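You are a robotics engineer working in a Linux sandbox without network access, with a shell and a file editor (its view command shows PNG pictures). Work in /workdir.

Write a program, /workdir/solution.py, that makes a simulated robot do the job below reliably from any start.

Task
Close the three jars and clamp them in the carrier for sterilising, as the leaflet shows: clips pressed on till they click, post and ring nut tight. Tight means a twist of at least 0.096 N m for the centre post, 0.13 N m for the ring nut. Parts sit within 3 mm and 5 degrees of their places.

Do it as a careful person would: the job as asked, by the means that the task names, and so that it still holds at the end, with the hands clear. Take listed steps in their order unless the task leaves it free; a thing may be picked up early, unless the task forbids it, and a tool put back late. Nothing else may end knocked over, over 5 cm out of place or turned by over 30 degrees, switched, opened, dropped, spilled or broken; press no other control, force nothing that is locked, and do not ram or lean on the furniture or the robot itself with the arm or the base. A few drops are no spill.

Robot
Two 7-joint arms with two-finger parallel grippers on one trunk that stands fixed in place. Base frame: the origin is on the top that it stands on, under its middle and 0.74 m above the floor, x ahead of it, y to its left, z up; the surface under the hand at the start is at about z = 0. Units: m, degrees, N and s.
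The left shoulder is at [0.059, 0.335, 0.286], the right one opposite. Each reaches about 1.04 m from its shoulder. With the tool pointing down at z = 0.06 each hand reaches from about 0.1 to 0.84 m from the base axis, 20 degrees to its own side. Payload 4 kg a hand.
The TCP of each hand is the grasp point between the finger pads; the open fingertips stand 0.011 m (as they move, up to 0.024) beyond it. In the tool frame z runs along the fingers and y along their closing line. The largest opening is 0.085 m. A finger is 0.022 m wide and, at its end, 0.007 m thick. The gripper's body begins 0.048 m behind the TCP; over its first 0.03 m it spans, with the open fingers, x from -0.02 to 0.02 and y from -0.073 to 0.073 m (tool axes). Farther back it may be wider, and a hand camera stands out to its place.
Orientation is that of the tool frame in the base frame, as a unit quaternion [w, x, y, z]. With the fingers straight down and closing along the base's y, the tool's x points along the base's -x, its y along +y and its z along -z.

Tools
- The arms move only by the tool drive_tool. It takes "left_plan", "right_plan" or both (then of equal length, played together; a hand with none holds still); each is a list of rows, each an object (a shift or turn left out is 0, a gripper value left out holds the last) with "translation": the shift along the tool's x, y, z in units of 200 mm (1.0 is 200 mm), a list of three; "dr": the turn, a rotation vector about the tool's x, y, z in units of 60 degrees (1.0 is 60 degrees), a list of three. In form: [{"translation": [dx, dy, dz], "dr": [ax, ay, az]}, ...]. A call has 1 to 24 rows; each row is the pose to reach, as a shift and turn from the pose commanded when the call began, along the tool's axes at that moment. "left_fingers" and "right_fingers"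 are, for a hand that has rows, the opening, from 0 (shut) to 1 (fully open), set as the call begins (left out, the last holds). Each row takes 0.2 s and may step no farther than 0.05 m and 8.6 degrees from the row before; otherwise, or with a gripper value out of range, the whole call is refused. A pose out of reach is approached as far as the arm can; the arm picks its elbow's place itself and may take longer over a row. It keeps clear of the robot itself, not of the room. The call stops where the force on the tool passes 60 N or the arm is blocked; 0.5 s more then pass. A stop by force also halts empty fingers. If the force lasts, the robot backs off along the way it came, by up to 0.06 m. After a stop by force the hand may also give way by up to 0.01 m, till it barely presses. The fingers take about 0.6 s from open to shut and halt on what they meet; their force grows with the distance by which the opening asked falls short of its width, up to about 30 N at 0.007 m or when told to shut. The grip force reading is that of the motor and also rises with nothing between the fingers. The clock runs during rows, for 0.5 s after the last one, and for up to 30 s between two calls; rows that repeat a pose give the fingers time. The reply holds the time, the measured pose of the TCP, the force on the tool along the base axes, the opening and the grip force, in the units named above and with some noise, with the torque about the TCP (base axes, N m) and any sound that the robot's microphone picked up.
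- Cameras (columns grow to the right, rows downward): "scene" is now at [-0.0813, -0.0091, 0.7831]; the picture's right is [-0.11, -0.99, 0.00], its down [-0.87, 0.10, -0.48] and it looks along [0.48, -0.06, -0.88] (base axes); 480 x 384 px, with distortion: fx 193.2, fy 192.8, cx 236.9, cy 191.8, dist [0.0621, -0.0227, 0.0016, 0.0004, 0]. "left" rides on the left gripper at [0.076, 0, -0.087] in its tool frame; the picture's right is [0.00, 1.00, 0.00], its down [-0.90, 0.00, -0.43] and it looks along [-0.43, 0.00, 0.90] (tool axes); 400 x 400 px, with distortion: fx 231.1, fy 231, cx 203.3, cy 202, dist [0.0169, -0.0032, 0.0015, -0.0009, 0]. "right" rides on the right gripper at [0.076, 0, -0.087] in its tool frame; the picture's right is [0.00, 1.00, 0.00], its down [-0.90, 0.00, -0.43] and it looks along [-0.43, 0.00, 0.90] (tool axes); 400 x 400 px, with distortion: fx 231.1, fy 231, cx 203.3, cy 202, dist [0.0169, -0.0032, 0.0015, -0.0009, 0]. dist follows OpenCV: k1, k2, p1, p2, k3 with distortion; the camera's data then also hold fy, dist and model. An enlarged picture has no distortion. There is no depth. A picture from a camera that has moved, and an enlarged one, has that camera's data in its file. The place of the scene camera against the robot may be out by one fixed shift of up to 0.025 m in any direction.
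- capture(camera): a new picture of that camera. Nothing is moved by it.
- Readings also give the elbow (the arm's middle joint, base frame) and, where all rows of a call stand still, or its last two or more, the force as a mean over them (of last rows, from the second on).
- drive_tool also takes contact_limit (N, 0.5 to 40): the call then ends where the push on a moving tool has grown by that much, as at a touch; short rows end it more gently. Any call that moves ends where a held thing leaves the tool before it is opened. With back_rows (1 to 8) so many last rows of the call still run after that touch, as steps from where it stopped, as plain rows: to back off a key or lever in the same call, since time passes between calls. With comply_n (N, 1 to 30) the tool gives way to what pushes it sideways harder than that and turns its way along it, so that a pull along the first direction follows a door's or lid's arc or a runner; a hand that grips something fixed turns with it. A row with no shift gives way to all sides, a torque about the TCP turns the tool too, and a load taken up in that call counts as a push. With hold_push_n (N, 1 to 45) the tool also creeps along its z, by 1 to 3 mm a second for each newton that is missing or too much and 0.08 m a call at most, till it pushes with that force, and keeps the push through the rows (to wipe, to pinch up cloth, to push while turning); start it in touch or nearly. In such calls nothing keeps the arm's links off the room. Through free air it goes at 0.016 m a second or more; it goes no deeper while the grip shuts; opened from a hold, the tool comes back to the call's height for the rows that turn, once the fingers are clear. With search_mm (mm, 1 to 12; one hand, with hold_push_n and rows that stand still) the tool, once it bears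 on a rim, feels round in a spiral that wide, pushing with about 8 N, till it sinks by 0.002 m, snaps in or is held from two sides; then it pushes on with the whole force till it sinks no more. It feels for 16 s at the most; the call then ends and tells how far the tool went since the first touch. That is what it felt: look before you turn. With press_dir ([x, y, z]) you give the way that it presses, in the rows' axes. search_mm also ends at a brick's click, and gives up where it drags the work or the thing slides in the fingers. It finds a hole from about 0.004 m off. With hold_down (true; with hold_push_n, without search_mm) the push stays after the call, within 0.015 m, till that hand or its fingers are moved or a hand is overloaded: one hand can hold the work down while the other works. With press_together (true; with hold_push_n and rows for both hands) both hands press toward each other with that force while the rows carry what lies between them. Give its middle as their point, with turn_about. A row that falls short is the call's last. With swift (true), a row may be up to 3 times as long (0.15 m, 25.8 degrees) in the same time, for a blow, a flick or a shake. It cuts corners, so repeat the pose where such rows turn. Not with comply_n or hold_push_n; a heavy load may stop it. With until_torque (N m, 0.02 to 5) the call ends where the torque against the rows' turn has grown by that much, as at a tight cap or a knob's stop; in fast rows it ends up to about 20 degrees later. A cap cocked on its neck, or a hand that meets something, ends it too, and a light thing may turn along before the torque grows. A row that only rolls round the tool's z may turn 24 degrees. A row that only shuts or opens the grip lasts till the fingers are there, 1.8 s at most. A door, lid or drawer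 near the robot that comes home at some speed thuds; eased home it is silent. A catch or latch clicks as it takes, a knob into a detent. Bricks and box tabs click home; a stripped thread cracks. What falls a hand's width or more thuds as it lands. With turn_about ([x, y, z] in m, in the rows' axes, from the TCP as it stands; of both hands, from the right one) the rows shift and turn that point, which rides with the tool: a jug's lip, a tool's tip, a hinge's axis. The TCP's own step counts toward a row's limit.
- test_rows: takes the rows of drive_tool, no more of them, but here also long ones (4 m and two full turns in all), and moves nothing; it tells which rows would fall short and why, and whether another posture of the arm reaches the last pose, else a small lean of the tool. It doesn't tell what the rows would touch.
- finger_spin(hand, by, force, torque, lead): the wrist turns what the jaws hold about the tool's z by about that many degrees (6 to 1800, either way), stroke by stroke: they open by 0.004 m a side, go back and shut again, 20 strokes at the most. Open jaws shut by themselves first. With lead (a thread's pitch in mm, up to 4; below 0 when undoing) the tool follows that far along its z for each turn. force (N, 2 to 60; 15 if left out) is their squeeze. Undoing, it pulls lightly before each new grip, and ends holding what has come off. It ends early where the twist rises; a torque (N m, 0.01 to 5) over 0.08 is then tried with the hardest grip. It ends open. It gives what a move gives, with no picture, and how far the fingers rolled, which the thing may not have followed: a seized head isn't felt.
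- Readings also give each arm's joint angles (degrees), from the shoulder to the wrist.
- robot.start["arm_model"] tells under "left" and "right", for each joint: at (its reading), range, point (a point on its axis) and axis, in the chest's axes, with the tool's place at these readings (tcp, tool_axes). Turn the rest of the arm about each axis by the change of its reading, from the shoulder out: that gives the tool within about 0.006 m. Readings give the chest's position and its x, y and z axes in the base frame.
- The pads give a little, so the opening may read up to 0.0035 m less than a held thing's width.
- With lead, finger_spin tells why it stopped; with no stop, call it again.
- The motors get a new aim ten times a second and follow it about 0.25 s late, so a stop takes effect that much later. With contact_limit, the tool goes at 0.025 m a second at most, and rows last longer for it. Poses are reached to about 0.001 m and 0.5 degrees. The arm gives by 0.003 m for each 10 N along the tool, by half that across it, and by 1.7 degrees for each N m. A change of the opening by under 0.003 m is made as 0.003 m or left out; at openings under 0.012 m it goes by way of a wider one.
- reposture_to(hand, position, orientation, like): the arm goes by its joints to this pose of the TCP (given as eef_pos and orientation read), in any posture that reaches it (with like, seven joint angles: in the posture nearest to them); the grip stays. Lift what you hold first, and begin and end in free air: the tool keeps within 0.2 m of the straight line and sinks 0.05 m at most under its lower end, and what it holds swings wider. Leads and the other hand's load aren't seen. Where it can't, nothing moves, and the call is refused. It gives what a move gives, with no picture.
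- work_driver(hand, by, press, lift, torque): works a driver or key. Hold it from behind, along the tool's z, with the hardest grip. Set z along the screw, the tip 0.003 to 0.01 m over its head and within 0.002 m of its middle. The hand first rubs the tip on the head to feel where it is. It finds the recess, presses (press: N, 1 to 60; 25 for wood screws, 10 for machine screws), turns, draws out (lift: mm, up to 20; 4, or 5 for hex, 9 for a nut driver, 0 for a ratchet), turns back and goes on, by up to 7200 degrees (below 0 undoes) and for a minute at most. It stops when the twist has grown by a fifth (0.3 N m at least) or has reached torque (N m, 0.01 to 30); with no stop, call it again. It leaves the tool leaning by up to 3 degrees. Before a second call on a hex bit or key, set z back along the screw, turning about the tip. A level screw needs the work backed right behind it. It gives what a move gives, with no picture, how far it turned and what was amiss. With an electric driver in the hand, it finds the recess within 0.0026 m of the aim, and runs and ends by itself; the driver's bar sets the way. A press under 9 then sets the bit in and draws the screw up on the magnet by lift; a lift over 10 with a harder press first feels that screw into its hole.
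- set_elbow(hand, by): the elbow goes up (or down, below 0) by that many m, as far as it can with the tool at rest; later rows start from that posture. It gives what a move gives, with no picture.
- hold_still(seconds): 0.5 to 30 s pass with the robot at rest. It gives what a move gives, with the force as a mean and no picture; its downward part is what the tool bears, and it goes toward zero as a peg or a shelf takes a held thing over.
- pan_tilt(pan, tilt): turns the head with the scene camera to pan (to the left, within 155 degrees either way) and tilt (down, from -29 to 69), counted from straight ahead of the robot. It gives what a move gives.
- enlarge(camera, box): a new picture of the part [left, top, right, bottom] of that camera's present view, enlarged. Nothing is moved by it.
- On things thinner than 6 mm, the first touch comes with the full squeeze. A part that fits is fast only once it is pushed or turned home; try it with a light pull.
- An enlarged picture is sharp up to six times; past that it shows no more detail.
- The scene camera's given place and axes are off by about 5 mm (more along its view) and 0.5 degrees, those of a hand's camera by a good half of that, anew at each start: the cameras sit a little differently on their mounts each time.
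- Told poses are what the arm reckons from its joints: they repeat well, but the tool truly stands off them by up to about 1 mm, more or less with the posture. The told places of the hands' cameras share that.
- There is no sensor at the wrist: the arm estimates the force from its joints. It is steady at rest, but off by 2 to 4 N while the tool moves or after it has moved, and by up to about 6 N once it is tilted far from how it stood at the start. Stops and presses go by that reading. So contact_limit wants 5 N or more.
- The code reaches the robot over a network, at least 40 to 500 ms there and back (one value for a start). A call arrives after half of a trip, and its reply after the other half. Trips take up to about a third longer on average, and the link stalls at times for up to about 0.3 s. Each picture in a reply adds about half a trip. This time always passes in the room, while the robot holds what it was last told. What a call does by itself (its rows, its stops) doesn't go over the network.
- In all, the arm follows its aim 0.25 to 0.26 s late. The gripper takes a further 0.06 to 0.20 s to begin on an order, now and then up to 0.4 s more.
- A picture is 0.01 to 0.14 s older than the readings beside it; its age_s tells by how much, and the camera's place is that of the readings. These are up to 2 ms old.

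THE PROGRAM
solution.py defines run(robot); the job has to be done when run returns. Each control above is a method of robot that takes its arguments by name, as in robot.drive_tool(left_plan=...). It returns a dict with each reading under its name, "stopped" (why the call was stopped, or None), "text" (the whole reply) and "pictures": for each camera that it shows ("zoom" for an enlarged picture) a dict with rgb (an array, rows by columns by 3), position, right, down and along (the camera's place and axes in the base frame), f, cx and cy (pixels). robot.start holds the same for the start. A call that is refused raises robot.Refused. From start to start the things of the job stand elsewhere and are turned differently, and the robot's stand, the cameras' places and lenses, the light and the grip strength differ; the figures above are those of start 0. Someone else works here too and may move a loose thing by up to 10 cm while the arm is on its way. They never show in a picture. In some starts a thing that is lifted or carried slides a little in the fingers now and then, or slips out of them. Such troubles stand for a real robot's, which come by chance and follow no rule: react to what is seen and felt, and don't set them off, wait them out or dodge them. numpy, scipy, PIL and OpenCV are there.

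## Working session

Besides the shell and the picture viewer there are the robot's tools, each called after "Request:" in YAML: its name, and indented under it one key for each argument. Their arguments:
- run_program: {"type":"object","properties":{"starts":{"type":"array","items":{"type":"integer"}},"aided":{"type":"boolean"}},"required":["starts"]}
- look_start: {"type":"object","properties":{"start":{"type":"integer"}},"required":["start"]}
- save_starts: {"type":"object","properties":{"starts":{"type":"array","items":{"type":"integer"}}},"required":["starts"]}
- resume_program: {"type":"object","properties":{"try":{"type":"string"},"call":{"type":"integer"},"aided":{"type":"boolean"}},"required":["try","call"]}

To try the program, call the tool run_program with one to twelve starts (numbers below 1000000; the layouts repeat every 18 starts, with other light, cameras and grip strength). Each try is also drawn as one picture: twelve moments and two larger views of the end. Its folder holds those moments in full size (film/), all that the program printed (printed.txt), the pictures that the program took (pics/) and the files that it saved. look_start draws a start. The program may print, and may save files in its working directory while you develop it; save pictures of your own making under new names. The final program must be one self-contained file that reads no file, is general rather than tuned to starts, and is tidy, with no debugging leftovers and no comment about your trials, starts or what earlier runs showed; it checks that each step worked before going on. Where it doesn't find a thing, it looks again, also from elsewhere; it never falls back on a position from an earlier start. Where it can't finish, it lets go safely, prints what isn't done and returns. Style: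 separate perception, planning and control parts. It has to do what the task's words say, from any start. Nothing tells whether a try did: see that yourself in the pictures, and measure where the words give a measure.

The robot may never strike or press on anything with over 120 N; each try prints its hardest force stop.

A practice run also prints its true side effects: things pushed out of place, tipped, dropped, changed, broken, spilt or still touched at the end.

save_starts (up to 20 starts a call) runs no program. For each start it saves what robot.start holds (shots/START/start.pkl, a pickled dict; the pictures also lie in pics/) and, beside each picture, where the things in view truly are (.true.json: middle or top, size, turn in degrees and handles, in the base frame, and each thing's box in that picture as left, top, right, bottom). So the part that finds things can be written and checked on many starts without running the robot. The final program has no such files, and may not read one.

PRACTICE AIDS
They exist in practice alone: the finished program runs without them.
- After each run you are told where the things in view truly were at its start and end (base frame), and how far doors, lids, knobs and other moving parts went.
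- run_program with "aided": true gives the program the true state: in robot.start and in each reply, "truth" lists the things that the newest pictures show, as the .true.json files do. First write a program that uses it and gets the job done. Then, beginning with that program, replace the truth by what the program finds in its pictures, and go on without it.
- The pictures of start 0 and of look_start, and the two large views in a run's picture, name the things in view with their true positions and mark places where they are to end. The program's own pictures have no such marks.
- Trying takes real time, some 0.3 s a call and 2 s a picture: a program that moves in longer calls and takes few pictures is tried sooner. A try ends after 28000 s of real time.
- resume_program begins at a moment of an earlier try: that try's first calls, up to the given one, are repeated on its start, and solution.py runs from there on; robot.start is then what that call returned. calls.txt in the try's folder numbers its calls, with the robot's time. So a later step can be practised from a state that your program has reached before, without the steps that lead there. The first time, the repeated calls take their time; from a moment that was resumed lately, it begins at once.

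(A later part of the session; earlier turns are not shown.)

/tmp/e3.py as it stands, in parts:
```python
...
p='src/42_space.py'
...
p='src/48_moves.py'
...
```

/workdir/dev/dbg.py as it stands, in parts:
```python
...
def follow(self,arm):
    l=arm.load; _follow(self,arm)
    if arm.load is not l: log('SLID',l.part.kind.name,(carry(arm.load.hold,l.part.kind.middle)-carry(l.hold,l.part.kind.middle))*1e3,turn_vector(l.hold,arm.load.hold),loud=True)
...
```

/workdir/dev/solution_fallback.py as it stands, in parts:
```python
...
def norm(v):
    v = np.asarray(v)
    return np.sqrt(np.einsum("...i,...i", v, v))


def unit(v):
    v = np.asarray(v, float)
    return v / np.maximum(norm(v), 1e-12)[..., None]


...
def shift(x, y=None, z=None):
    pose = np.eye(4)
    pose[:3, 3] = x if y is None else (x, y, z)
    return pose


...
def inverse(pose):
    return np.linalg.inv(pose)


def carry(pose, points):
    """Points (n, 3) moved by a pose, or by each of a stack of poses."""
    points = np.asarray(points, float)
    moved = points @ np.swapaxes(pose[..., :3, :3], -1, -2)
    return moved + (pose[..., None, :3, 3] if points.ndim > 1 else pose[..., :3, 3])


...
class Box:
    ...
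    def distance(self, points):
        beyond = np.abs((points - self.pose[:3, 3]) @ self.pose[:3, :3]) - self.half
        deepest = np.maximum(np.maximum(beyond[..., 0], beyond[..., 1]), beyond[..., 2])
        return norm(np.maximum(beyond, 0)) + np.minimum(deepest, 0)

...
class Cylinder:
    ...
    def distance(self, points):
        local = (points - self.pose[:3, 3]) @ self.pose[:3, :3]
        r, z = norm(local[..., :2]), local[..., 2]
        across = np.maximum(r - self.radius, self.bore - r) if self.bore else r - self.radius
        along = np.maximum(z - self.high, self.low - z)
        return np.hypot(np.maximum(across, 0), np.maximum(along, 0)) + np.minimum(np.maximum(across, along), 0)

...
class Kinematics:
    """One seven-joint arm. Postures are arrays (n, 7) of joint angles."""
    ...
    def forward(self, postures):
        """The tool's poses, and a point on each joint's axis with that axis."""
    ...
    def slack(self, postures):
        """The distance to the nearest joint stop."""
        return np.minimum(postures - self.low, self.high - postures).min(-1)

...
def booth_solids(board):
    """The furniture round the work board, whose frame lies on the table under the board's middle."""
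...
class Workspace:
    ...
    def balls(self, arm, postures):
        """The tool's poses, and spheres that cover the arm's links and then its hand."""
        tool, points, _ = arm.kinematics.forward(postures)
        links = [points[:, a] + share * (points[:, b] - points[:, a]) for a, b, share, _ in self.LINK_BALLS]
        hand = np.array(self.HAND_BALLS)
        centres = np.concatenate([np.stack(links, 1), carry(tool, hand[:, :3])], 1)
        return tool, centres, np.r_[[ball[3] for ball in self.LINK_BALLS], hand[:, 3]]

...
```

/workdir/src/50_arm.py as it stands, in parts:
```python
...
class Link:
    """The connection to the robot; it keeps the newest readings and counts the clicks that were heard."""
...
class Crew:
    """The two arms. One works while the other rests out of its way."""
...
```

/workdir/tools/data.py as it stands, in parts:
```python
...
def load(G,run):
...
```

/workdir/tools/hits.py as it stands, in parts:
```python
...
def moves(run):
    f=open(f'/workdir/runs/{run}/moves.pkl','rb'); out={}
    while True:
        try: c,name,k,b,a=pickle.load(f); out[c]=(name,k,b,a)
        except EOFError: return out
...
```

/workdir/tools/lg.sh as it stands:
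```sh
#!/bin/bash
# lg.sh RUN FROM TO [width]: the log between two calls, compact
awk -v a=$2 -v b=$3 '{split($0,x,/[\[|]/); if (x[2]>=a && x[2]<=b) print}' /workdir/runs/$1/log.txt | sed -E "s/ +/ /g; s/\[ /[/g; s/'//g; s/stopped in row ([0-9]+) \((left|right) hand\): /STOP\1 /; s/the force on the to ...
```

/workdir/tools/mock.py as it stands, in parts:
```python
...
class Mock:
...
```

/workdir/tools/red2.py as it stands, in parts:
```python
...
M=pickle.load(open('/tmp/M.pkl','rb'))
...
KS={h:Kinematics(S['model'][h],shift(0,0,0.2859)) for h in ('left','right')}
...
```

```bash
cd /workdir/tools; export OMP_NUM_THREADS=1; cat > red4.py <<'E'
from red2 import *
rows=[]
for m in M:
    tr=np.r_[m['q0'][None],m['trace']]
    rows.append((m['e']*1e3,*np.abs(np.diff(tr,axis=0)).max(0),len(m['path'])))
rows=np.array(rows); dq=rows[:,1:8].max(1)
for a in range(5,20):
    s=(dq>=a)&(dq<a+1)
    if s.any(): print(a,s.sum(),np.percentile(rows[s,0],[50,90,100]).round())
for j in range(7):
    s=(rows[:,1:8].argmax(1)==j)&(dq>11)
    if s.any(): print('joint',j+1,s.sum(),np.percentile(rows[s,0],[10,50,90,100]).round())
for i in np.argsort(-rows[:,0]*(dq<10))[:12]:
    m=M[i]; print(m['run'],m['c'],m['h'][0],len(m['path']),'e%.0f'%(m['e']*1e3),np.round(m['q0']).astype(int).tolist(),np.round(m['pred']).astype(int).tolist(),np.round(m['q1']).astype(int).tolist(),rows[i,1:8].round())
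for run,c in (('025_start54',778),('025_start70',747),('025_start70',1092)):
    name,k,b,a=moves(run)[c]; h='right'; K=KS[h]; q0=np.array(b[h+'_joint angles']); T=K.forward(q0[None])[0][0]; path=[]
    for row in k[h+'_plan']:
        P=np.eye(4); P[:3,:3]=R.from_rotvec(np.radians(np.array(row['dr'])*60)).as_matrix(); P[:3,3]=np.array(row['translation'])*0.2; path.append(T@P)
    print(run,c,q0,a[h+'_joint angles']); print(K.follow(q0[None],np.array(path))[0][0].round())
E
python red4.py
```

```text
3943
5 940 [ 2.  4. 25.]
6 1140 [ 2.  4. 38.]
7 652 [ 2.  4. 39.]
8 421 [ 2.  4. 23.]
9 282 [ 2.  4. 33.]
10 197 [ 2.  5. 17.]
11 134 [ 3. 20. 44.]
12 87 [ 5. 39. 51.]
13 61 [10. 47. 59.]
14 39 [19. 43. 59.]
15 26 [17. 30. 38.]
16 19 [26. 47. 53.]
17 11 [21. 83. 83.]
18 8 [16. 51. 69.]
19 1 [15. 15. 15.]
joint 1 50 [ 1.  4. 18. 57.]
joint 2 1 [6. 6. 6. 6.]
joint 3 12 [ 5. 13. 43. 55.]
joint 4 59 [ 1.  2.  4. 10.]
joint 5 3 [ 5. 10. 10. 10.]
joint 6 21 [ 1.  5. 19. 22.]
joint 7 257 [  1.  14.  45. 121.]
023_start5 738 r 6 e39 [66, 65, 113, 114, -55, 84, -102] [78, 79, 107, 81, -50, 110, -136] [79, 74, 99, 81, -45, 104, -140] [4. 3. 2. 8. 2. 5. 6.]
023_start10 926 r 24 e38 [-106, -36, -120, 97, -34, 67, -92] [-134, -25, -165, 97, -8, 59, 64] [-123, -27, -149, 97, -16, 60, 71] [1. 1. 2. 0. 1. 1. 7.]
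025_start63 678 r 7 e33 [-161, -40, -150, 72, -17, 91, -32] [-149, -24, -136, 128, -28, 38, -56] [-142, -27, -125, 128, -35, 41, -49] [ 2.  4.  2. 10.  2.  8.  4.]
023_start7 135 l 6 e31 [-17, 56, -95, 102, 48, 101, 56] [29, 53, -83, 87, 56, 105, 51] [30, 48, -77, 87, 53, 101, 55] [8. 2. 2. 4. 3. 2. 2.]
025_start69 321 r 18 e29 [46, 35, 51, 92, -12, 76, 4] [89, 29, 97, 134, -21, 72, -89] [88, 33, 100, 134, -23, 74, -84] [6. 2. 8. 4. 3. 6. 8.]
025_start65 78 r 13 e28 [-123, -60, -92, 63, -57, 101, -81] [-111, -55, -64, 111, -58, 103, -129] [-109, -52, -67, 111, -56, 99, -132] [1. 1. 4. 4. 0. 1. 5.]
025_start65 63 r 21 e27 [-156, -30, -125, 50, -26, 109, 18] [-145, -32, -162, 89, -17, 67, 138] [-138, -33, -152, 88, -22, 69, 143] [3. 1. 2. 4. 2. 4. 6.]
023_start7 183 l 12 e26 [-24, 57, -88, 105, 36, 73, -6] [40, 69, -86, 65, 51, 109, 48] [40, 65, -78, 65, 46, 106, 52] [5. 1. 0. 4. 2. 3. 6.]
025_start63 735 r 5 e25 [-105, -22, -153, 112, 33, 72, -130] [-107, -43, -154, 121, 33, 46, -144] [-103, -45, -148, 120, 27, 43, -138] [1. 5. 0. 3. 0. 5. 3.]
025_start63 671 r 5 e23 [-138, -26, -144, 107, 0, 63, -127] [-120, -48, -148, 76, -3, 91, -156] [-116, -50, -140, 76, -7, 92, -151] [6. 5. 1. 9. 1. 7. 8.]
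025_start54 218 l 6 e21 [126, -46, 83, 126, 41, 57, 124] [101, -67, 78, 114, 42, 89, 165] [101, -70, 75, 114, 43, 91, 162] [6. 4. 3. 3. 1. 6. 7.]
025_start65 81 r 3 e21 [-109, -52, -67, 111, -56, 99, -132] [-108, -52, -72, 115, -43, 106, -130] [-106, -49, -73, 115, -42, 103, -133] [1. 0. 2. 2. 5. 3. 1.]
025_start54 778 [  33.5   13.2    3.5  135.    37.9   30.  -101.8] [-9.3, 17.3, -26.2, 124.9, 12.6, 39.3, -43.4]
[[ 23.  12.  -1. 134.  27.  29. -81.]
 [ 13.  13.  -5. 131.  17.  30. -61.]
 [  5.  14.  -9. 128.   9.  34. -44.]
 [ -0.  17. -12. 124.   5.  39. -32.]]
025_start70 747 [ 16.5  12.1 -18.9 116.8  22.6  56.4  66.9] [-8.1, 20.0, -20.2, 106.6, 10.7, 69.1, 96.4]
[[  8.  13. -17. 114.  16.  59.  80.]
 [  1.  16. -15. 111.  12.  64.  91.]
 [ -5.  19. -13. 106.   9.  70. 100.]
 [ -4.  21. -13. 108.   9.  67. 100.]]
025_start70 1092 [ 69.   32.7 -14.8 123.   41.1  35.3 -25.5] [-9.3, 31.3, -61.8, 125.9, 38.9, 47.9, 52.4]
[[ 66.  29. -18. 122.  37.  40. -21.]
 [ 64.  25. -21. 120.  33.  45. -16.]
 [ 55.  22. -23. 125.  32.  40.  -3.]
 [ 44.  20. -26. 128.  30.  36.  13.]
 [ 32.  19. -30. 129.  26.  35.  31.]
 [ 20.  20. -33. 129.  23.  36.  48.]
 [ 11.  21. -36. 127.  22.  38.  63.]
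 [  3.  23. -38. 125.  22.  42.  76.]
 [ -2.  26. -39. 122.  24.  47.  87.]
 [ -6.  28. -39. 119.  27.  52.  96.]
 [ -4.  31. -37. 121.  30.  47.  93.]
 [ -1.  35. -34. 122.  33.  43.  90.]]
```

```bash
cd /workdir/tools; export OMP_NUM_THREADS=1; ./lg.sh 025_start61 828 842 260; cat > h2.py <<'E'
from hits import *
run,call='025_start61',836
ss=sorted(int(f.split('state')[-1][:-4]) for f in glob.glob(f'/workdir/runs/{run}/state*.pkl'))
S=pickle.load(open(f'/workdir/runs/{run}/state{([s for s in ss if s<call] or ss)[-1]}.pkl','rb'))
m=mock.Mock(int(run.split('start')[1])%18,G); crew=Crew(Link(m),S['board']); sp=crew.space; arm=crew.arms[1]
arm.kinematics=Kinematics(S['model']['right'],shift(0,0,0.2859))
MV=moves(run)
for c in range(833,839):
  if c in MV:
    name,k,b,a=MV[c]; print(c,name,k.get('like') and np.round(k['like'],1),b['right_joint angles'],a['right_joint angles'],a.get('stopped'))
name,k,b,a=MV[call]
for q in list(np.linspace(b['right_joint angles'],k['like'],8))+[np.array(a['right_joint angles'])]:
    _,c,r=sp.balls(arm,q[None]); c=c[0]; pts=arm.kinematics.forward(q[None])[1][0]
    out=[]
    for i,s in enumerate(sp.furniture+[sp.towel]): d=s.distance(c[:11])-r[:11]; out.append((round(d.min()*1e3),'f%d/b%d'%(i,d.argmin())))
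    print(q,'elbow',carry(inverse(sp.board),pts[3])*1e3,sorted(out)[:3])
E
python h2.py
```

```text
[828|1473s] . drive r 5 {cl: 8} [364.7 -325.4 63.2] F [-0.2, 1.0, -1.4] Mz 0.12 o 0.0304 g 0.1 
[830|1475s] . drive r 1 {fingers: 0.035} [364.8 -325.4 63.3] F [-0.2, 0.9, -1.3] Mz 0.11 o 0.0179 g 39.9 
[832|1477s] fit clip 0.70/225 c1.03 (364.1,-325.9,10.1|y149.2 t0.0) d [-0.6 -0.7 0.1] 0.4 TRUE(365,-325,30|y-30 t0 z10-50)
[832|1477s] fit held_clip 0.72/225 c1.05 (364.3,-325.8,9.7|y149.4 t0.8) d [-0.1 -0. -0.2] 0.8 TRUE(365,-325,30|y-30 t0 z10-50)
[832|1477s] measure_hold hold (-0.5,-0.3,53.3|y-89.6 t179.7) seen (-0.3,-0.2,53.6|y-89.8 t178.9) cpu 0.2
[833|1479s] . drive r 4 [364.4 -325.3 89. ] F [-0.2, -0.6, -3.0] Mz -0.08 o 0.0179 g 39.4 
[835|1480s] fit held_clip 0.70/224 c1.09 (363.7,-325.6,35.0|y149.4 t0.9) d [0. 0. -0.] 0.0 TRUE(365,-325,55|y-30 t0 z35-75)
[835|1480s] fit held_clip 0.74/225 c1.12 (363.9,-325.2,34.7|y149.7 t1.9) d [0. 0.1 -0.3] 1.0 TRUE(365,-325,55|y-30 t0 z35-75)
[835|1480s] pick cpu 0.6
[836|1484s] . repos r 0 [353.1 -291.7 98.2] F [-0.2, -0.5, -1.0] Mz 0.04 o 0.0179 g 39.9 [the right upper arm leant on something, up to 49 N, hardest press of base, trunk or arm so far: 41 N, stops so far: 1, stopped (right hand): the arm was blocked (upper ar
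[836|1484s] !! reposture_to stopped (right hand): the arm was blocked (upper arm on something outside)
[836|1484s] posture [-7.6, 26.1, -17.8, 122.2, 8.9, 42.4, 69.7]
[836|1484s] line_up SETBACK the right arm was stopped: stopped (right hand): the arm was blocked (upper arm on something outside)
[836|1484s] CLEAR HAND <run_path>.Setback: the right arm was stopped: stopped (right hand): the arm was blocked (upper arm on something outside); the com
[837|1486s] . drive r 3 {cl: 20} [352.8 -291. 128.7] F [1.0, 0.1, -4.5] Mz -0.15 o 0.0179 g 39.3 [hardest press of base, trunk or arm so far: 41 N, stops so far: 1]
[839|1488s] fit held_clip 0.71/224 c1.07 (343.8,-291.1,75.6|y175.6 t8.9) d [0.1 0. -0. ] 0.0 TRUE(348,-291,96|y-4 t9 z70-121)
[839|1488s] fit held_clip 0.74/224 c1.10 (344.0,-290.3,76.0|y176.1 t9.0) d [0.2 0.6 0.4] 0.9 TRUE(348,-291,96|y-4 t9 z70-121)
[840|1490s] . drive r 4 [364.9 -325.1 83.1] F [-1.8, 0.6, -2.6] Mz 0.25 o 0.0179 g 40.1 [hardest press of base, trunk or arm so far: 41 N, stops so far: 1]
[842|1491s] fit held_clip 0.56/224 c0.77 (364.4,-325.6,29.8|y149.5 t0.7) d [0. -0. -0.] 0.0 TRUE(365,-325,48|y-30 t0 z28-68)
[842|1491s] fit held_clip 0.71/225 c1.04 (365.0,-325.1,28.7|y149.7 t1.3) d [0.4 0.5 -1.1] 0.6 TRUE(365,-325,48|y-30 t0 z28-68)
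[842|1491s] SLID clip [0.6 0.1 1.1] [-0.4 0.4 0.2]
833 drive_tool None [-5.1, 26.6, -7.7, 131.2, 9.3, 22.8, 49.3] [-6.6, 22.4, -9.4, 129.8, 7.9, 28.2, 50.5] None
836 reposture_to [ -4.4  30.9 -22.3 113.6  16.2  59.7  84.6] [-6.6, 22.5, -9.4, 129.9, 7.9, 28.2, 50.5] [-7.6, 26.1, -17.8, 122.2, 8.9, 42.4, 69.7] stopped (right hand): the arm was blocked (upper arm on something outside); the commanded pose is now the measured one
837 drive_tool None [-7.6, 26.1, -17.8, 122.2, 8.9, 42.4, 69.7] [-8.9, 22.1, -19.1, 120.1, 7.1, 48.2, 71.2] None
[ -6.6  22.5  -9.4 129.9   7.9  28.2  50.5] elbow [ -95.9 -298.9  675. ] [(17, 'f3/b4'), (22, 'f4/b2'), (38, 'f5/b4')]
[ -6.3  23.7 -11.2 127.6   9.1  32.7  55.4] elbow [ -88.  -298.9  671.6] [(17, 'f3/b4'), (23, 'f4/b2'), (39, 'f5/b4')]
[ -6.   24.9 -13.1 125.3  10.3  37.2  60.3] elbow [ -80.  -298.8  668.1] [(17, 'f3/b4'), (24, 'f4/b2'), (40, 'f5/b4')]
[ -5.7  26.1 -14.9 122.9  11.5  41.7  65.1] elbow [ -72.2 -298.7  664.5] [(17, 'f3/b4'), (25, 'f4/b2'), (42, 'f5/b4')]
[ -5.4  27.3 -16.8 120.6  12.6  46.2  70. ] elbow [ -64.4 -298.5  660.6] [(18, 'f3/b4'), (25, 'f4/b1'), (43, 'f5/b4')]
[ -5.   28.5 -18.6 118.3  13.8  50.7  74.9] elbow [ -56.7 -298.2  656.7] [(18, 'f3/b4'), (26, 'f4/b1'), (45, 'f13/b4')]
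[ -4.7  29.7 -20.5 116.   15.   55.2  79.8] elbow [ -49.1 -297.8  652.5] [(18, 'f3/b4'), (26, 'f4/b1'), (45, 'f13/b4')]
[ -4.4  30.9 -22.3 113.6  16.2  59.7  84.6] elbow [ -41.5 -297.3  648.2] [(19, 'f3/b4'), (26, 'f4/b1'), (46, 'f13/b4')]
[ -7.6  26.1 -17.8 122.2   8.9  42.4  69.7] elbow [ -73.3 -304.9  664.6] [(11, 'f3/b4'), (21, 'f4/b2'), (36, 'f5/b4')]
```

```bash
cd /workdir; grep -c "leant" runs/02[2-5]*/log.txt | grep -v ":0"; grep -h "leant" runs/02[2-5]*/log.txt | cut -c1-330
```

```text
runs/022_start14/log.txt:2
runs/025_start54/log.txt:1
runs/025_start61/log.txt:1
runs/025_start70/log.txt:2
[210|504s]     . drive r 24  [ 454.8 -187.7  215.6] F [-1.0, -1.1, 1.0] Mz -0.08 o 0.0479 g 0.1 ['the right upper arm leant on something, up to 33 N', 'hardest press of base, trunk or arm so far: 33 N', 'stops so far: 1', 'stopped in row 5 (right hand): the arm was blocked (upper arm on something outside); the commanded pose is 
[211|507s]     . drive r 12  [ 464.3 -180.7  252.1] F [-0.3, 0.0, 2.2] Mz -0.07 o 0.0479 g 0.0 ['the right upper arm leant on something, up to 51 N', 'hardest press of base, trunk or arm so far: 50 N', 'stops so far: 2', 'stopped in row 4 (right hand): the arm was blocked (upper arm on something outside); the commanded pose is n
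[778|1366s]     . drive r 4  [ 367.  -265.   139.2] F [0.3, -2.0, -1.0] Mz -0.28 o 0.0683 g 35.6 ['the right upper arm leant on something, up to 45 N', 'hardest press of base, trunk or arm so far: 38 N', 'stops so far: 1', 'stopped in row 4 (right hand): the arm was blocked (upper arm on something outside); the commanded pose is
[836|1484s]     . repos r 0  [ 353.1 -291.7   98.2] F [-0.2, -0.5, -1.0] Mz 0.04 o 0.0179 g 39.9 ['the right upper arm leant on something, up to 49 N', 'hardest press of base, trunk or arm so far: 41 N', 'stops so far: 1', 'stopped (right hand): the arm was blocked (upper arm on something outside); the commanded pose is now the 
[747|1295s]     . drive r 4  [ 375.4 -312.   201.8] F [-0.7, -0.1, -0.2] Mz 0.0 o 0.0335 g 0.0 ['the right upper arm leant on something, up to 61 N', 'hardest press of base, trunk or arm so far: 60 N', 'stops so far: 1', 'stopped in row 4 (right hand): the arm was blocked (upper arm on something outside); the commanded pose is n
[1092|1848s]     . drive r 12  [ 301.9 -160.8  121.7] F [0.6, -0.7, 0.0] Mz -0.06 o 0.0275 g 41.4 ['the right upper arm leant on something, up to 71 N', 'hardest press of base, trunk or arm so far: 62 N', 'stops so far: 2', 'stopped in row 9 (right hand): the arm was blocked (upper arm on something outside); the commanded pose i
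```

```bash
cd /workdir/tools; export OMP_NUM_THREADS=1; cat > red5.py <<'E'
from red import *
runs=[os.path.basename(r) for r in sorted(glob.glob('/workdir/runs/02[2-5]_*'))]
dev=[];near=[]
for run in runs:
    ss=sorted(glob.glob(f'/workdir/runs/{run}/state*.pkl'))
    if not ss or not os.path.exists(f'/workdir/runs/{run}/moves.pkl'): continue
    S=pickle.load(open(ss[-1],'rb'))
    m=mock.Mock(int(run.split('start')[1])%18,G); crew=Crew(Link(m),S['board']); sp=crew.space
    for arm in crew.arms: arm.kinematics=Kinematics(S['model'][arm.side],shift(0,0,0.2859))
    for c,(name,k,b,a) in moves(run).items():
        h=k.get('hand') or ('left' if 'left_plan' in k else 'right'); arm=crew.arms[h=='right']; K=arm.kinematics
        q=np.array(a[h+'_joint angles'])
        if name=='reposture_to' and not a.get('stopped'):
            like=np.array(k['like']); dev.append((norm(K.forward(q[None])[1][0,3]-K.forward(like[None])[1][0,3])*1e3,np.abs(q-like).max(),K.slack(like),run,c,like.round().tolist(),q.round().tolist()))
        _,cc,r=sp.balls(arm,q[None]); cc=cc[0]
        d,i,j=min(((s.distance(cc[:11])-r[:11]).min(),i,(s.distance(cc[:11])-r[:11]).argmin()) for i,s in enumerate(sp.furniture))
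        if d<0.04: near.append((round(d*1e3),i,j,h,run,c,q.round().tolist()))
e=np.array([d[0] for d in dev]); print(len(e),np.percentile(e,[50,80,90,95,99,100]))
for d in sorted(dev,key=lambda d:-d[0])[:10]: print('%.0f %.0f %.0f'%d[:3],*d[3:])
import collections
print(sorted(collections.Counter((n[3],n[1],n[0]//10*10) for n in near).items()))
seen=set()
for n in sorted(near):
    if n[0]<20 and (n[4],n[5]//30) not in seen: seen.add((n[4],n[5]//30)); print(n)
E
python red5.py
```

```text
725 [ 3.8  9.8 14.  18.4 29.  85.8]
86 15 10 025_start66 274 [128.0, 7.0, 90.0, 78.0, 29.0, 107.0, -165.0] [123.0, 19.0, 105.0, 78.0, 16.0, 101.0, -150.0]
35 7 9 025_start66 291 [149.0, 15.0, 110.0, 129.0, -19.0, 62.0, -166.0] [145.0, 20.0, 110.0, 129.0, -23.0, 64.0, -160.0]
34 6 11 025_start66 289 [148.0, 16.0, 110.0, 129.0, -20.0, 62.0, -164.0] [144.0, 21.0, 111.0, 130.0, -24.0, 64.0, -158.0]
33 7 9 025_start66 281 [151.0, 15.0, 123.0, 106.0, 12.0, 65.0, -166.0] [144.0, 19.0, 121.0, 106.0, 6.0, 64.0, -159.0]
32 6 23 025_start66 271 [133.0, 17.0, 116.0, 122.0, -14.0, 69.0, -151.0] [127.0, 21.0, 115.0, 122.0, -17.0, 71.0, -145.0]
31 8 13 025_start66 279 [153.0, 17.0, 128.0, 106.0, 10.0, 65.0, -162.0] [146.0, 20.0, 126.0, 106.0, 4.0, 65.0, -156.0]
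30 5 10 025_start66 295 [145.0, 23.0, 119.0, 100.0, -19.0, 73.0, -165.0] [141.0, 26.0, 120.0, 101.0, -24.0, 75.0, -160.0]
29 4 14 025_start66 1009 [4.0, 55.0, -115.0, 117.0, 42.0, 103.0, -81.0] [2.0, 52.0, -112.0, 117.0, 41.0, 100.0, -76.0]
28 5 27 025_start69 1082 [-87.0, -17.0, -67.0, 118.0, -20.0, 76.0, 115.0] [-82.0, -14.0, -66.0, 118.0, -17.0, 74.0, 109.0]
27 5 11 025_start66 293 [149.0, 23.0, 123.0, 100.0, -19.0, 73.0, -164.0] [144.0, 26.0, 123.0, 100.0, -23.0, 75.0, -159.0]
[(('left', 1, -20), 1), (('left', 1, -10), 2), (('left', 1, 0), 12), (('left', 1, 10), 35), (('left', 1, 20), 50), (('left', 1, 30), 61), (('left', 1, 40), 5), (('left', 2, 10), 3), (('left', 2, 20), 3), (('left', 2, 30), 7), (('left', 2, 40), 1), (('left', 7, 10), 2), (('left', 7, 20), 16), (('left', 7, 30), 8), (('left', 8, 20), 1), (('left', 8, 30), 1), (('left', 12, 0), 2), (('left', 12, 10), 1), (('left', 12, 20), 1), (('left', 12, 30), 4), (('right', 1, -60), 1), (('right', 1, -50), 2), (('right', 1, -20), 26), (('right', 1, -10), 14), (('right', 1, 0), 31), (('right', 1, 10), 70), (('right', 1, 20), 99), (('right', 1, 30), 83), (('right', 1, 40), 8), (('right', 2, 0), 1), (('right', 2, 10), 16), (('right', 2, 20), 29), (('right', 2, 30), 29), (('right', 2, 40), 1), (('right', 3, -20), 1), (('right', 3, -10), 1), (('right', 3, 0), 7), (('right', 3, 10), 33), (('right', 3, 20), 58), (('right', 3, 30), 78), (('right', 3, 40), 5), (('right', 4, -10), 4), (('right', 4, 0), 4), (('right', 4, 10), 39), (('right', 4, 20), 91), (('right', 4, 30), 168), (('right', 4, 40), 13), (('right', 5, -20), 2), (('right', 5, 10), 1), (('right', 5, 20), 10), (('right', 5, 30), 12), (('right', 7, 0), 1), (('right', 7, 10), 9), (('right', 7, 20), 5), (('right', 7, 30), 19), (('right', 7, 40), 1), (('right', 9,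 10), 6), (('right', 9, 30), 5), (('right', 10, 10), 1), (('right', 10, 20), 1), (('right', 10, 30), 1), (('right', 11, 0), 2), (('right', 11, 10), 5), (('right', 11, 20), 7), (('right', 11, 30), 17)]
(-54, 1, np.int64(4), 'right', '025_start69', 452, [-92.0, -46.0, -100.0, 106.0, -48.0, 72.0, -6.0])
(-48, 1, np.int64(4), 'right', '023_start5', 17, [92.0, 40.0, 34.0, 74.0, 7.0, 89.0, 58.0])
(-19, 1, np.int64(4), 'left', '025_start54', 23, [86.0, 49.0, 57.0, 74.0, -32.0, 78.0, -92.0])
(-16, 1, np.int64(4), 'right', '023_start10', 935, [-98.0, -54.0, -91.0, 97.0, -54.0, 84.0, -137.0])
(-14, 1, np.int64(4), 'right', '023_start10', 970, [-98.0, -56.0, -89.0, 97.0, -56.0, 86.0, -137.0])
(-14, 3, np.int64(4), 'right', '025_start70', 1093, [-14.0, 28.0, -67.0, 123.0, 34.0, 53.0, 57.0])
(-14, 5, np.int64(4), 'right', '023_start8', 287, [81.0, -11.0, 78.0, 131.0, -3.0, 48.0, 48.0])
(-11, 1, np.int64(4), 'right', '023_start8', 52, [83.0, 40.0, 28.0, 72.0, 11.0, 88.0, 59.0])
(-8, 1, np.int64(4), 'right', '023_start10', 928, [-101.0, -43.0, -107.0, 97.0, -43.0, 74.0, -74.0])
(-8, 1, np.int64(4), 'right', '025_start69', 63, [84.0, 37.0, 18.0, 75.0, 15.0, 90.0, 50.0])
(-6, 4, np.int64(4), 'right', '022_start14', 210, [-14.0, 16.0, -22.0, 113.0, -22.0, 42.0, 47.0])
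(-4, 1, np.int64(4), 'left', '023_start4', 562, [-103.0, -39.0, -141.0, 98.0, -36.0, 66.0, -24.0])
(-3, 1, np.int64(4), 'right', '025_start69', 321, [88.0, 33.0, 100.0, 134.0, -23.0, 74.0, -84.0])
(-3, 4, np.int64(4), 'right', '025_start70', 863, [-11.0, 17.0, -28.0, 126.0, 19.0, 34.0, -43.0])
(-2, 1, np.int64(4), 'right', '023_start3', 831, [82.0, 46.0, 41.0, 130.0, 24.0, 34.0, -134.0])
(-2, 1, np.int64(4), 'right', '025_start54', 752, [85.0, 35.0, 81.0, 116.0, -27.0, 75.0, -43.0])
(-2, 1, np.int64(4), 'right', '025_start63', 735, [-103.0, -45.0, -148.0, 120.0, 27.0, 43.0, -138.0])
(0, 4, np.int64(4), 'right', '025_start70', 747, [-8.0, 20.0, -20.0, 107.0, 11.0, 69.0, 96.0])
(2, 1, np.int64(4), 'right', '023_start6', 50, [81.0, 40.0, 22.0, 71.0, 14.0, 89.0, 56.0])
(2, 1, np.int64(4), 'right', '025_start69', 1127, [-104.0, -36.0, -149.0, 127.0, -20.0, 36.0, -136.0])
(3, 1, np.int64(4), 'right', '025_start65', 170, [-103.0, -36.0, -120.0, 95.0, -16.0, 84.0, 47.0])
(3, 12, np.int64(9), 'left', '025_start65', 850, [-49.0, 101.0, -71.0, 118.0, 43.0, 47.0, 81.0])
(4, 1, np.int64(4), 'right', '025_start67', 744, [83.0, 34.0, 59.0, 112.0, -36.0, 55.0, -7.0])
(5, 1, np.int64(4), 'left', '025_start66', 609, [80.0, 40.0, 44.0, 96.0, -31.0, 58.0, -71.0])
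(5, 1, np.int64(4), 'right', '023_start1', 22, [82.0, 35.0, 49.0, 94.0, -19.0, 64.0, -90.0])
(5, 1, np.int64(7), 'right', '023_start1', 943, [60.0, 44.0, -59.0, 93.0, 73.0, 99.0, 44.0])
(5, 4, np.int64(4), 'right', '025_start71', 839, [-6.0, 24.0, -16.0, 106.0, -14.0, 56.0, 54.0])
(6, 1, np.int64(4), 'right', '025_start55', 787, [-102.0, -58.0, -154.0, 129.0, -132.0, -40.0, 14.0])
(6, 3, np.int64(8), 'right', '023_start3', 850, [-6.0, 55.0, 9.0, 86.0, -18.0, 85.0, -8.0])
(6, 3, np.int64(8), 'right', '023_start3', 998, [-6.0, 55.0, 8.0, 86.0, -18.0, 84.0, -7.0])
(6, 7, np.int64(8), 'right', '025_start69', 386, [-138.0, -59.0, -120.0, 78.0, -19.0, 100.0, -131.0])
(7, 1, np.int64(6), 'right', '025_start54', 62, [128.0, 35.0, 95.0, 125.0, -38.0, 39.0, -102.0])
(7, 11, np.int64(8), 'right', '023_start5', 632, [47.0, 67.0, 52.0, 79.0, -26.0, 96.0, -142.0])
(8, 1, np.int64(4), 'left', '025_start71', 567, [80.0, 40.0, 43.0, 96.0, -31.0, 58.0, -71.0])
(8, 1, np.int64(4), 'left', '025_start71', 571, [80.0, 37.0, 44.0, 94.0, -29.0, 60.0, -72.0])
(8, 1, np.int64(4), 'right', '023_start10', 887, [-103.0, -52.0, -153.0, 132.0, -130.0, -35.0, 16.0])
(8, 1, np.int64(4), 'right', '025_start54', 725, [83.0, 34.0, 58.0, 112.0, -35.0, 54.0, -8.0])
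(8, 1, np.int64(4), 'right', '025_start71', 24, [82.0, 35.0, 49.0, 94.0, -19.0, 64.0, -90.0])
(8, 1, np.int64(7), 'right', '025_start66', 268, [142.0, 41.0, 113.0, 125.0, -11.0, 72.0, -163.0])
(8, 3, np.int64(8), 'right', '023_start5', 695, [14.0, 34.0, 31.0, 135.0, -51.0, 22.0, 111.0])
(8, 11, np.int64(8), 'right', '023_start1', 772, [38.0, 68.0, 42.0, 66.0, -20.0, 100.0, -149.0])
(9, 1, np.int64(4), 'left', '023_start4', 475, [-105.0, -37.0, -150.0, 102.0, -24.0, 48.0, 102.0])
(9, 1, np.int64(4), 'left', '023_start8', 393, [80.0, 37.0, 42.0, 95.0, -29.0, 58.0, 18.0])
(9, 1, np.int64(4), 'right', '025_start63', 23, [81.0, 35.0, 48.0, 94.0, -19.0, 64.0, -91.0])
(9, 1, np.int64(4), 'right', '025_start66', 22, [81.0, 35.0, 48.0, 93.0, -19.0, 65.0, -89.0])
(9, 1, np.int64(6), 'right', '025_start68', 62, [128.0, 34.0, 95.0, 126.0, -37.0, 38.0, -103.0])
(9, 1, np.int64(7), 'right', '025_start66', 272, [142.0, 41.0, 113.0, 125.0, -11.0, 72.0, -163.0])
(9, 2, np.int64(4), 'right', '025_start69', 408, [-85.0, -24.0, -109.0, 119.0, 0.0, 65.0, -8.0])
(9, 3, np.int64(8), 'right', '023_start5', 687, [50.0, 2.0, 62.0, 117.0, -2.0, 62.0, 62.0])
(10, 1, np.int64(4), 'left', '023_start4', 481, [-103.0, -33.0, -147.0, 99.0, -22.0, 54.0, 100.0])
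(10, 1, np.int64(4), 'left', '023_start7', 560, [-103.0, -33.0, -116.0, 100.0, -32.0, 68.0, 86.0])
(10, 1, np.int64(4), 'right', '025_start70', 23, [82.0, 34.0, 48.0, 94.0, -19.0, 64.0, -90.0])
(10, 1, np.int64(8), 'left', '023_start4', 1031, [53.0, 30.0, -54.0, 94.0, 36.0, 85.0, -119.0])
(10, 3, np.int64(8), 'right', '023_start8', 653, [6.0, 18.0, 16.0, 96.0, -6.0, 67.0, 86.0])
(11, 1, np.int64(4), 'left', '023_start8', 384, [79.0, 39.0, 42.0, 96.0, -30.0, 56.0, 19.0])
(11, 1, np.int64(4), 'right', '023_start2', 23, [81.0, 35.0, 48.0, 94.0, -19.0, 64.0, -90.0])
(11, 1, np.int64(4), 'right', '023_start3', 86, [90.0, 30.0, 74.0, 104.0, -18.0, 71.0, -100.0])
(11, 1, np.int64(4), 'right', '025_start61', 18, [79.0, 37.0, 10.0, 75.0, 19.0, 91.0, 46.0])
(11, 3, np.int64(4), 'right', '025_start61', 836, [-8.0, 26.0, -18.0, 122.0, 9.0, 42.0, 70.0])
(11, 3, np.int64(8), 'right', '023_start8', 662, [3.0, 35.0, 13.0, 111.0, -13.0, 35.0, 93.0])
(11, 4, np.int64(4), 'right', '023_start3', 24, [130.0, -15.0, 111.0, 78.0, 23.0, 92.0, 12.0])
(12, 1, np.int64(4), 'right', '025_start63', 255, [85.0, 31.0, 35.0, 113.0, -25.0, 44.0, -61.0])
(12, 1, np.int64(6), 'right', '025_start55', 57, [128.0, 33.0, 94.0, 126.0, -36.0, 38.0, -104.0])
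(12, 1, np.int64(6), 'right', '025_start67', 64, [129.0, 33.0, 94.0, 126.0, -36.0, 38.0, -104.0])
(12, 3, np.int64(4), 'right', '025_start66', 947, [-4.0, 54.0, -3.0, 82.0, -1.0, 88.0, -4.0])
(12, 4, np.int64(4), 'right', '022_start14', 209, [-8.0, 11.0, -16.0, 119.0, -18.0, 33.0, 24.0])
(12, 4, np.int64(4), 'right', '023_start3', 1021, [-20.0, 26.0, -33.0, 129.0, 27.0, 32.0, 117.0])
(12, 4, np.int64(4), 'right', '023_start4', 328, [-7.0, 8.0, -28.0, 126.0, 3.0, 63.0, -106.0])
(12, 4, np.int64(4), 'right', '023_start4', 342, [-4.0, 14.0, -23.0, 118.0, 23.0, 60.0, -55.0])
(12, 4, np.int64(4), 'right', '025_start63', 589, [-4.0, 19.0, -7.0, 126.0, 7.0, 33.0, -47.0])
(12, 4, np.int64(4), 'right', '025_start66', 884, [-3.0, 19.0, -5.0, 116.0, 2.0, 44.0, 57.0])
(12, 7, np.int64(8), 'left', '023_start4', 935, [26.0, 49.0, -10.0, 58.0, 6.0, 97.0, -102.0])
(12, 7, np.int64(8), 'right', '023_start2', 548, [25.0, 53.0, 9.0, 61.0, -17.0, 100.0, -16.0])
(13, 1, np.int64(4), 'left', '023_start7', 516, [-106.0, -40.0, -138.0, 94.0, -12.0, 58.0, -93.0])
(13, 1, np.int64(4), 'right', '025_start69', 832, [80.0, 42.0, 99.0, 120.0, -28.0, 78.0, -19.0])
(13, 1, np.int64(4), 'right', '025_start69', 1140, [-104.0, -48.0, -99.0, 83.0, -42.0, 102.0, -162.0])
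(13, 1, np.int64(7), 'right', '025_start61', 301, [146.0, 40.0, 105.0, 135.0, -15.0, 53.0, -145.0])
(13, 2, np.int64(4), 'left', '023_start8', 228, [102.0, 23.0, 53.0, 114.0, 11.0, 47.0, -6.0])
(13, 4, np.int64(4), 'right', '025_start66', 859, [-3.0, 15.0, -6.0, 100.0, 0.0, 71.0, -11.0])
(13, 7, np.int64(8), 'right', '023_start8', 964, [32.0, 50.0, 46.0, 66.0, -20.0, 96.0, -58.0])
(13, 9, np.int64(8), 'right', '023_start1', 866, [0.0, 54.0, 4.0, 82.0, -5.0, 89.0, 0.0])
(13, 9, np.int64(8), 'right', '025_start55', 654, [2.0, 54.0, 7.0, 82.0, -7.0, 89.0, 2.0])
(14, 1, np.int64(2), 'right', '025_start70', 969, [82.0, 71.0, 59.0, 110.0, -12.0, 57.0, -113.0])
(14, 4, np.int64(4), 'right', '023_start10', 584, [-2.0, 20.0, -3.0, 118.0, 2.0, 43.0, 58.0])
(14, 4, np.int64(4), 'right', '025_start61', 845, [-7.0, 20.0, -10.0, 128.0, 6.0, 34.0, 52.0])
(14, 7, np.int64(8), 'right', '025_start54', 619, [38.0, 55.0, 63.0, 66.0, -31.0, 100.0, -50.0])
(14, 9, np.int64(8), 'right', '023_start2', 810, [-0.0, 54.0, 4.0, 82.0, -4.0, 89.0, 0.0])
(15, 1, np.int64(4), 'right', '025_start65', 586, [-101.0, -31.0, -84.0, 111.0, -32.0, 75.0, -61.0])
(15, 2, np.int64(4), 'right', '023_start5', 800, [-82.0, -21.0, -90.0, 113.0, -2.0, 45.0, 70.0])
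(15, 3, np.int64(8), 'right', '025_start70', 950, [7.0, 44.0, 18.0, 101.0, -28.0, 73.0, -9.0])
(15, 4, np.int64(4), 'right', '023_start10', 195, [-3.0, 24.0, -9.0, 52.0, 4.0, 104.0, -4.0])
(15, 4, np.int64(4), 'right', '023_start10', 449, [-3.0, 24.0, -8.0, 52.0, 4.0, 104.0, -4.0])
(15, 9, np.int64(8), 'right', '025_start67', 694, [2.0, 54.0, 6.0, 82.0, -6.0, 89.0, 1.0])
(15, 9, np.int64(8), 'right', '025_start68', 698, [16.0, 52.0, 34.0, 85.0, -35.0, 89.0, -2.0])
(16, 1, np.int64(4), 'left', '025_start67', 219, [78.0, 44.0, 49.0, 67.0, -18.0, 94.0, 12.0])
(16, 1, np.int64(4), 'left', '025_start68', 221, [79.0, 46.0, 48.0, 63.0, -12.0, 99.0, 54.0])
(16, 1, np.int64(4), 'right', '023_start2', 877, [78.0, 37.0, 31.0, 126.0, -21.0, 38.0, 38.0])
(16, 1, np.int64(4), 'right', '023_start3', 190, [79.0, 36.0, 18.0, 79.0, -4.0, 81.0, 70.0])
(16, 1, np.int64(4), 'right', '025_start55', 705, [81.0, 33.0, 55.0, 112.0, -34.0, 53.0, -9.0])
(16, 1, np.int64(4), 'right', '025_start69', 174, [78.0, 40.0, 46.0, 82.0, -14.0, 88.0, 74.0])
(16, 1, np.int64(5), 'left', '023_start3', 1178, [77.0, 63.0, -45.0, 86.0, 64.0, 102.0, 35.0])
(16, 1, np.int64(6), 'left', '023_start2', 64, [104.0, 20.0, 42.0, 100.0, -12.0, 70.0, -149.0])
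(16, 3, np.int64(8), 'right', '025_start55', 764, [-154.0, -38.0, -124.0, 90.0, -33.0, 105.0, -1.0])
(16, 3, np.int64(8), 'right', '025_start68', 863, [2.0, 41.0, 10.0, 107.0, -28.0, 66.0, -15.0])
(16, 4, np.int64(4), 'right', '023_start3', 112, [151.0, -22.0, 119.0, 103.0, 21.0, 67.0, -98.0])
(16, 4, np.int64(4), 'right', '023_start7', 308, [55.0, -4.0, -36.0, 138.0, 17.0, 63.0, -50.0])
(16, 4, np.int64(4), 'right', '023_start8', 765, [-2.0, 13.0, -18.0, 116.0, 2.0, 54.0, -48.0])
(16, 4, np.int64(4), 'right', '025_start69', 92, [56.0, -5.0, 6.0, 124.0, -4.0, 64.0, 132.0])
(16, 7, np.int64(8), 'right', '023_start1', 893, [39.0, 57.0, 69.0, 66.0, -35.0, 102.0, -46.0])
(17, 1, np.int64(4), 'left', '023_start4', 536, [-107.0, -38.0, -142.0, 92.0, -8.0, 60.0, 83.0])
(17, 1, np.int64(4), 'right', '025_start54', 718, [85.0, 30.0, 60.0, 108.0, -30.0, 59.0, -12.0])
(17, 1, np.int64(4), 'right', '025_start65', 785, [81.0, 33.0, 55.0, 112.0, -34.0, 53.0, -9.0])
(17, 1, np.int64(8), 'left', '023_start4', 1062, [45.0, 66.0, -75.0, 108.0, 61.0, 100.0, -18.0])
(17, 2, np.int64(4), 'right', '025_start71', 885, [98.0, 26.0, 74.0, 113.0, -9.0, 68.0, 28.0])
(17, 3, np.int64(8), 'right', '025_start68', 829, [6.0, 48.0, 18.0, 90.0, -28.0, 79.0, -11.0])
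(17, 4, np.int64(4), 'right', '025_start54', 828, [-2.0, 24.0, 1.0, 107.0, -12.0, 64.0, -30.0])
(17, 4, np.int64(4), 'right', '025_start61', 222, [80.0, -3.0, 58.0, 133.0, -4.0, 42.0, -36.0])
(17, 7, np.int64(8), 'right', '023_start10', 719, [32.0, 49.0, 45.0, 66.0, -19.0, 95.0, -59.0])
(17, 7, np.int64(8), 'right', '023_start10', 722, [32.0, 49.0, 45.0, 66.0, -19.0, 95.0, -59.0])
(17, 9, np.int64(8), 'right', '025_start61', 742, [13.0, 46.0, 27.0, 96.0, -30.0, 80.0, -3.0])
(18, 1, np.int64(4), 'right', '025_start69', 135, [78.0, 38.0, 58.0, 90.0, -12.0, 77.0, 70.0])
(18, 1, np.int64(4), 'right', '025_start69', 431, [-96.0, -28.0, -152.0, 116.0, -20.0, 41.0, 84.0])
(18, 1, np.int64(6), 'left', '025_start66', 144, [98.0, 19.0, 29.0, 108.0, 4.0, 64.0, -35.0])
(18, 1, np.int64(7), 'right', '025_start61', 915, [64.0, 51.0, -45.0, 102.0, 65.0, 80.0, 42.0])
(18, 2, np.int64(4), 'left', '025_start54', 224, [108.0, 20.0, 53.0, 116.0, -1.0, 60.0, 108.0])
(18, 3, np.int64(4), 'right', '022_start14', 268, [-3.0, 44.0, -71.0, 98.0, 44.0, 69.0, 163.0])
(18, 3, np.int64(8), 'right', '023_start3', 737, [28.0, 48.0, 64.0, 122.0, 123.0, -71.0, 6.0])
(18, 3, np.int64(8), 'right', '025_start65', 715, [-142.0, -57.0, -103.0, 120.0, -64.0, 84.0, 7.0])
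(18, 4, np.int64(4), 'right', '025_start61', 207, [60.0, -4.0, 37.0, 137.0, 12.0, 59.0, 113.0])
(19, 1, np.int64(8), 'right', '025_start70', 1116, [45.0, 36.0, -50.0, 121.0, 52.0, 53.0, 143.0])
(19, 2, np.int64(4), 'left', '025_start69', 252, [98.0, 27.0, 91.0, 129.0, -36.0, 71.0, -98.0])
(19, 2, np.int64(4), 'right', '025_start55', 60, [137.0, 26.0, 110.0, 113.0, -23.0, 55.0, -102.0])
(19, 2, np.int64(4), 'right', '025_start65', 101, [-91.0, -26.0, -147.0, 108.0, 12.0, 61.0, -40.0])
(19, 2, np.int64(4), 'right', '025_start65', 759, [101.0, 21.0, 60.0, 118.0, 5.0, 57.0, -23.0])
(19, 3, np.int64(8), 'right', '023_start8', 931, [14.0, 46.0, 29.0, 101.0, -34.0, 76.0, -3.0])
(19, 4, np.int64(4), 'right', '023_start1', 811, [-4.0, 9.0, -60.0, 85.0, 19.0, 38.0, 62.0])
(19, 4, np.int64(4), 'right', '025_start69', 333, [84.0, -2.0, 49.0, 133.0, 6.0, 59.0, -81.0])
(19, 10, np.int64(8), 'right', '025_start67', 12, [27.0, 5.0, 11.0, 51.0, -11.0, 64.0, -65.0])
```

```bash
cd /workdir/tools; export OMP_NUM_THREADS=1; cat > red6.py <<'E'
from red import *
runs=[os.path.basename(r) for r in sorted(glob.glob('/workdir/runs/02[2-5]_*'))]
near=[]
for run in runs:
    ss=sorted(glob.glob(f'/workdir/runs/{run}/state*.pkl'))
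    if not ss or not os.path.exists(f'/workdir/runs/{run}/moves.pkl'): continue
    S=pickle.load(open(ss[-1],'rb')); B=S['board']; K=Kinematics(S['model']['right'],shift(0,0,0.2859)); F=booth_solids(B)[:2]
    for c,(name,k,b,a) in moves(run).items():
        if not(k.get('hand')=='right' or 'right_plan' in k): continue
        q=np.array(a['right_joint angles']); _,p,ax=K.forward(q[None]); p,ax=p[0],ax[0]
        d=[s.distance(p[3][None])[0] for s in F]; i=int(np.argmin(d))
        if d[i]<0.09:
            n=-unit(np.array([(F[i].distance((p[3]+1e-4*e)[None])[0]-d[i]) for e in np.eye(3)]))
            up=unit(p[3]-p[1])
            near.append((round(d[i]*1e3),i,'HIT' if a.get('stopped') and 'blocked' in a['stopped'] else '',run,c,'axis %.2f along %.2f'%(n@ax[3],n@up)))
seen=set()
for n in sorted(near):
    if n[2] or (n[3],n[4]//40) not in seen: seen.add((n[3],n[4]//40)); print(*n)
E
python red6.py
```

```text
58 0  025_start70 1093 axis -0.58 along 0.12
66 1 HIT 022_start14 210 axis -0.98 along 0.06
69 1  025_start70 863 axis -0.95 along 0.06
70 0 HIT 025_start70 1092 axis -0.59 along 0.09
70 1 HIT 022_start14 211 axis -0.97 along 0.05
71 1 HIT 025_start54 778 axis -0.95 along 0.05
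72 1 HIT 025_start70 747 axis -0.97 along 0.05
77 1  025_start71 839 axis -0.88 along -0.09
80 1  023_start3 1012 axis -0.94 along 0.12
81 0  025_start69 374 axis -0.71 along 0.06
83 0  025_start61 837 axis -0.98 along 0.06
83 0 HIT 025_start61 836 axis -0.98 along 0.06
83 1  023_start3 24 axis -0.97 along 0.20
84 0  025_start66 947 axis -1.00 along 0.05
84 1  023_start4 328 axis -0.93 along 0.02
84 1  025_start63 589 axis -1.00 along 0.02
84 1  025_start66 884 axis -1.00 along 0.02
85 1  025_start66 859 axis -1.00 along 0.01
86 1  023_start10 584 axis -1.00 along 0.01
86 1  025_start61 845 axis -0.84 along -0.13
87 1  023_start10 195 axis -0.92 along -0.11
87 1  023_start10 449 axis -0.92 along -0.10
87 1  025_start66 11 axis -0.72 along 0.02
88 1  023_start3 112 axis -0.82 along 0.16
88 1  023_start7 308 axis -0.62 along 0.02
88 1  023_start8 765 axis -0.97 along 0.01
88 1  025_start69 92 axis -0.99 along 0.02
89 1  025_start54 828 axis -0.97 along -0.11
89 1  025_start61 222 axis -1.00 along 0.03
90 1  025_start70 940 axis -0.99 along 0.01
```

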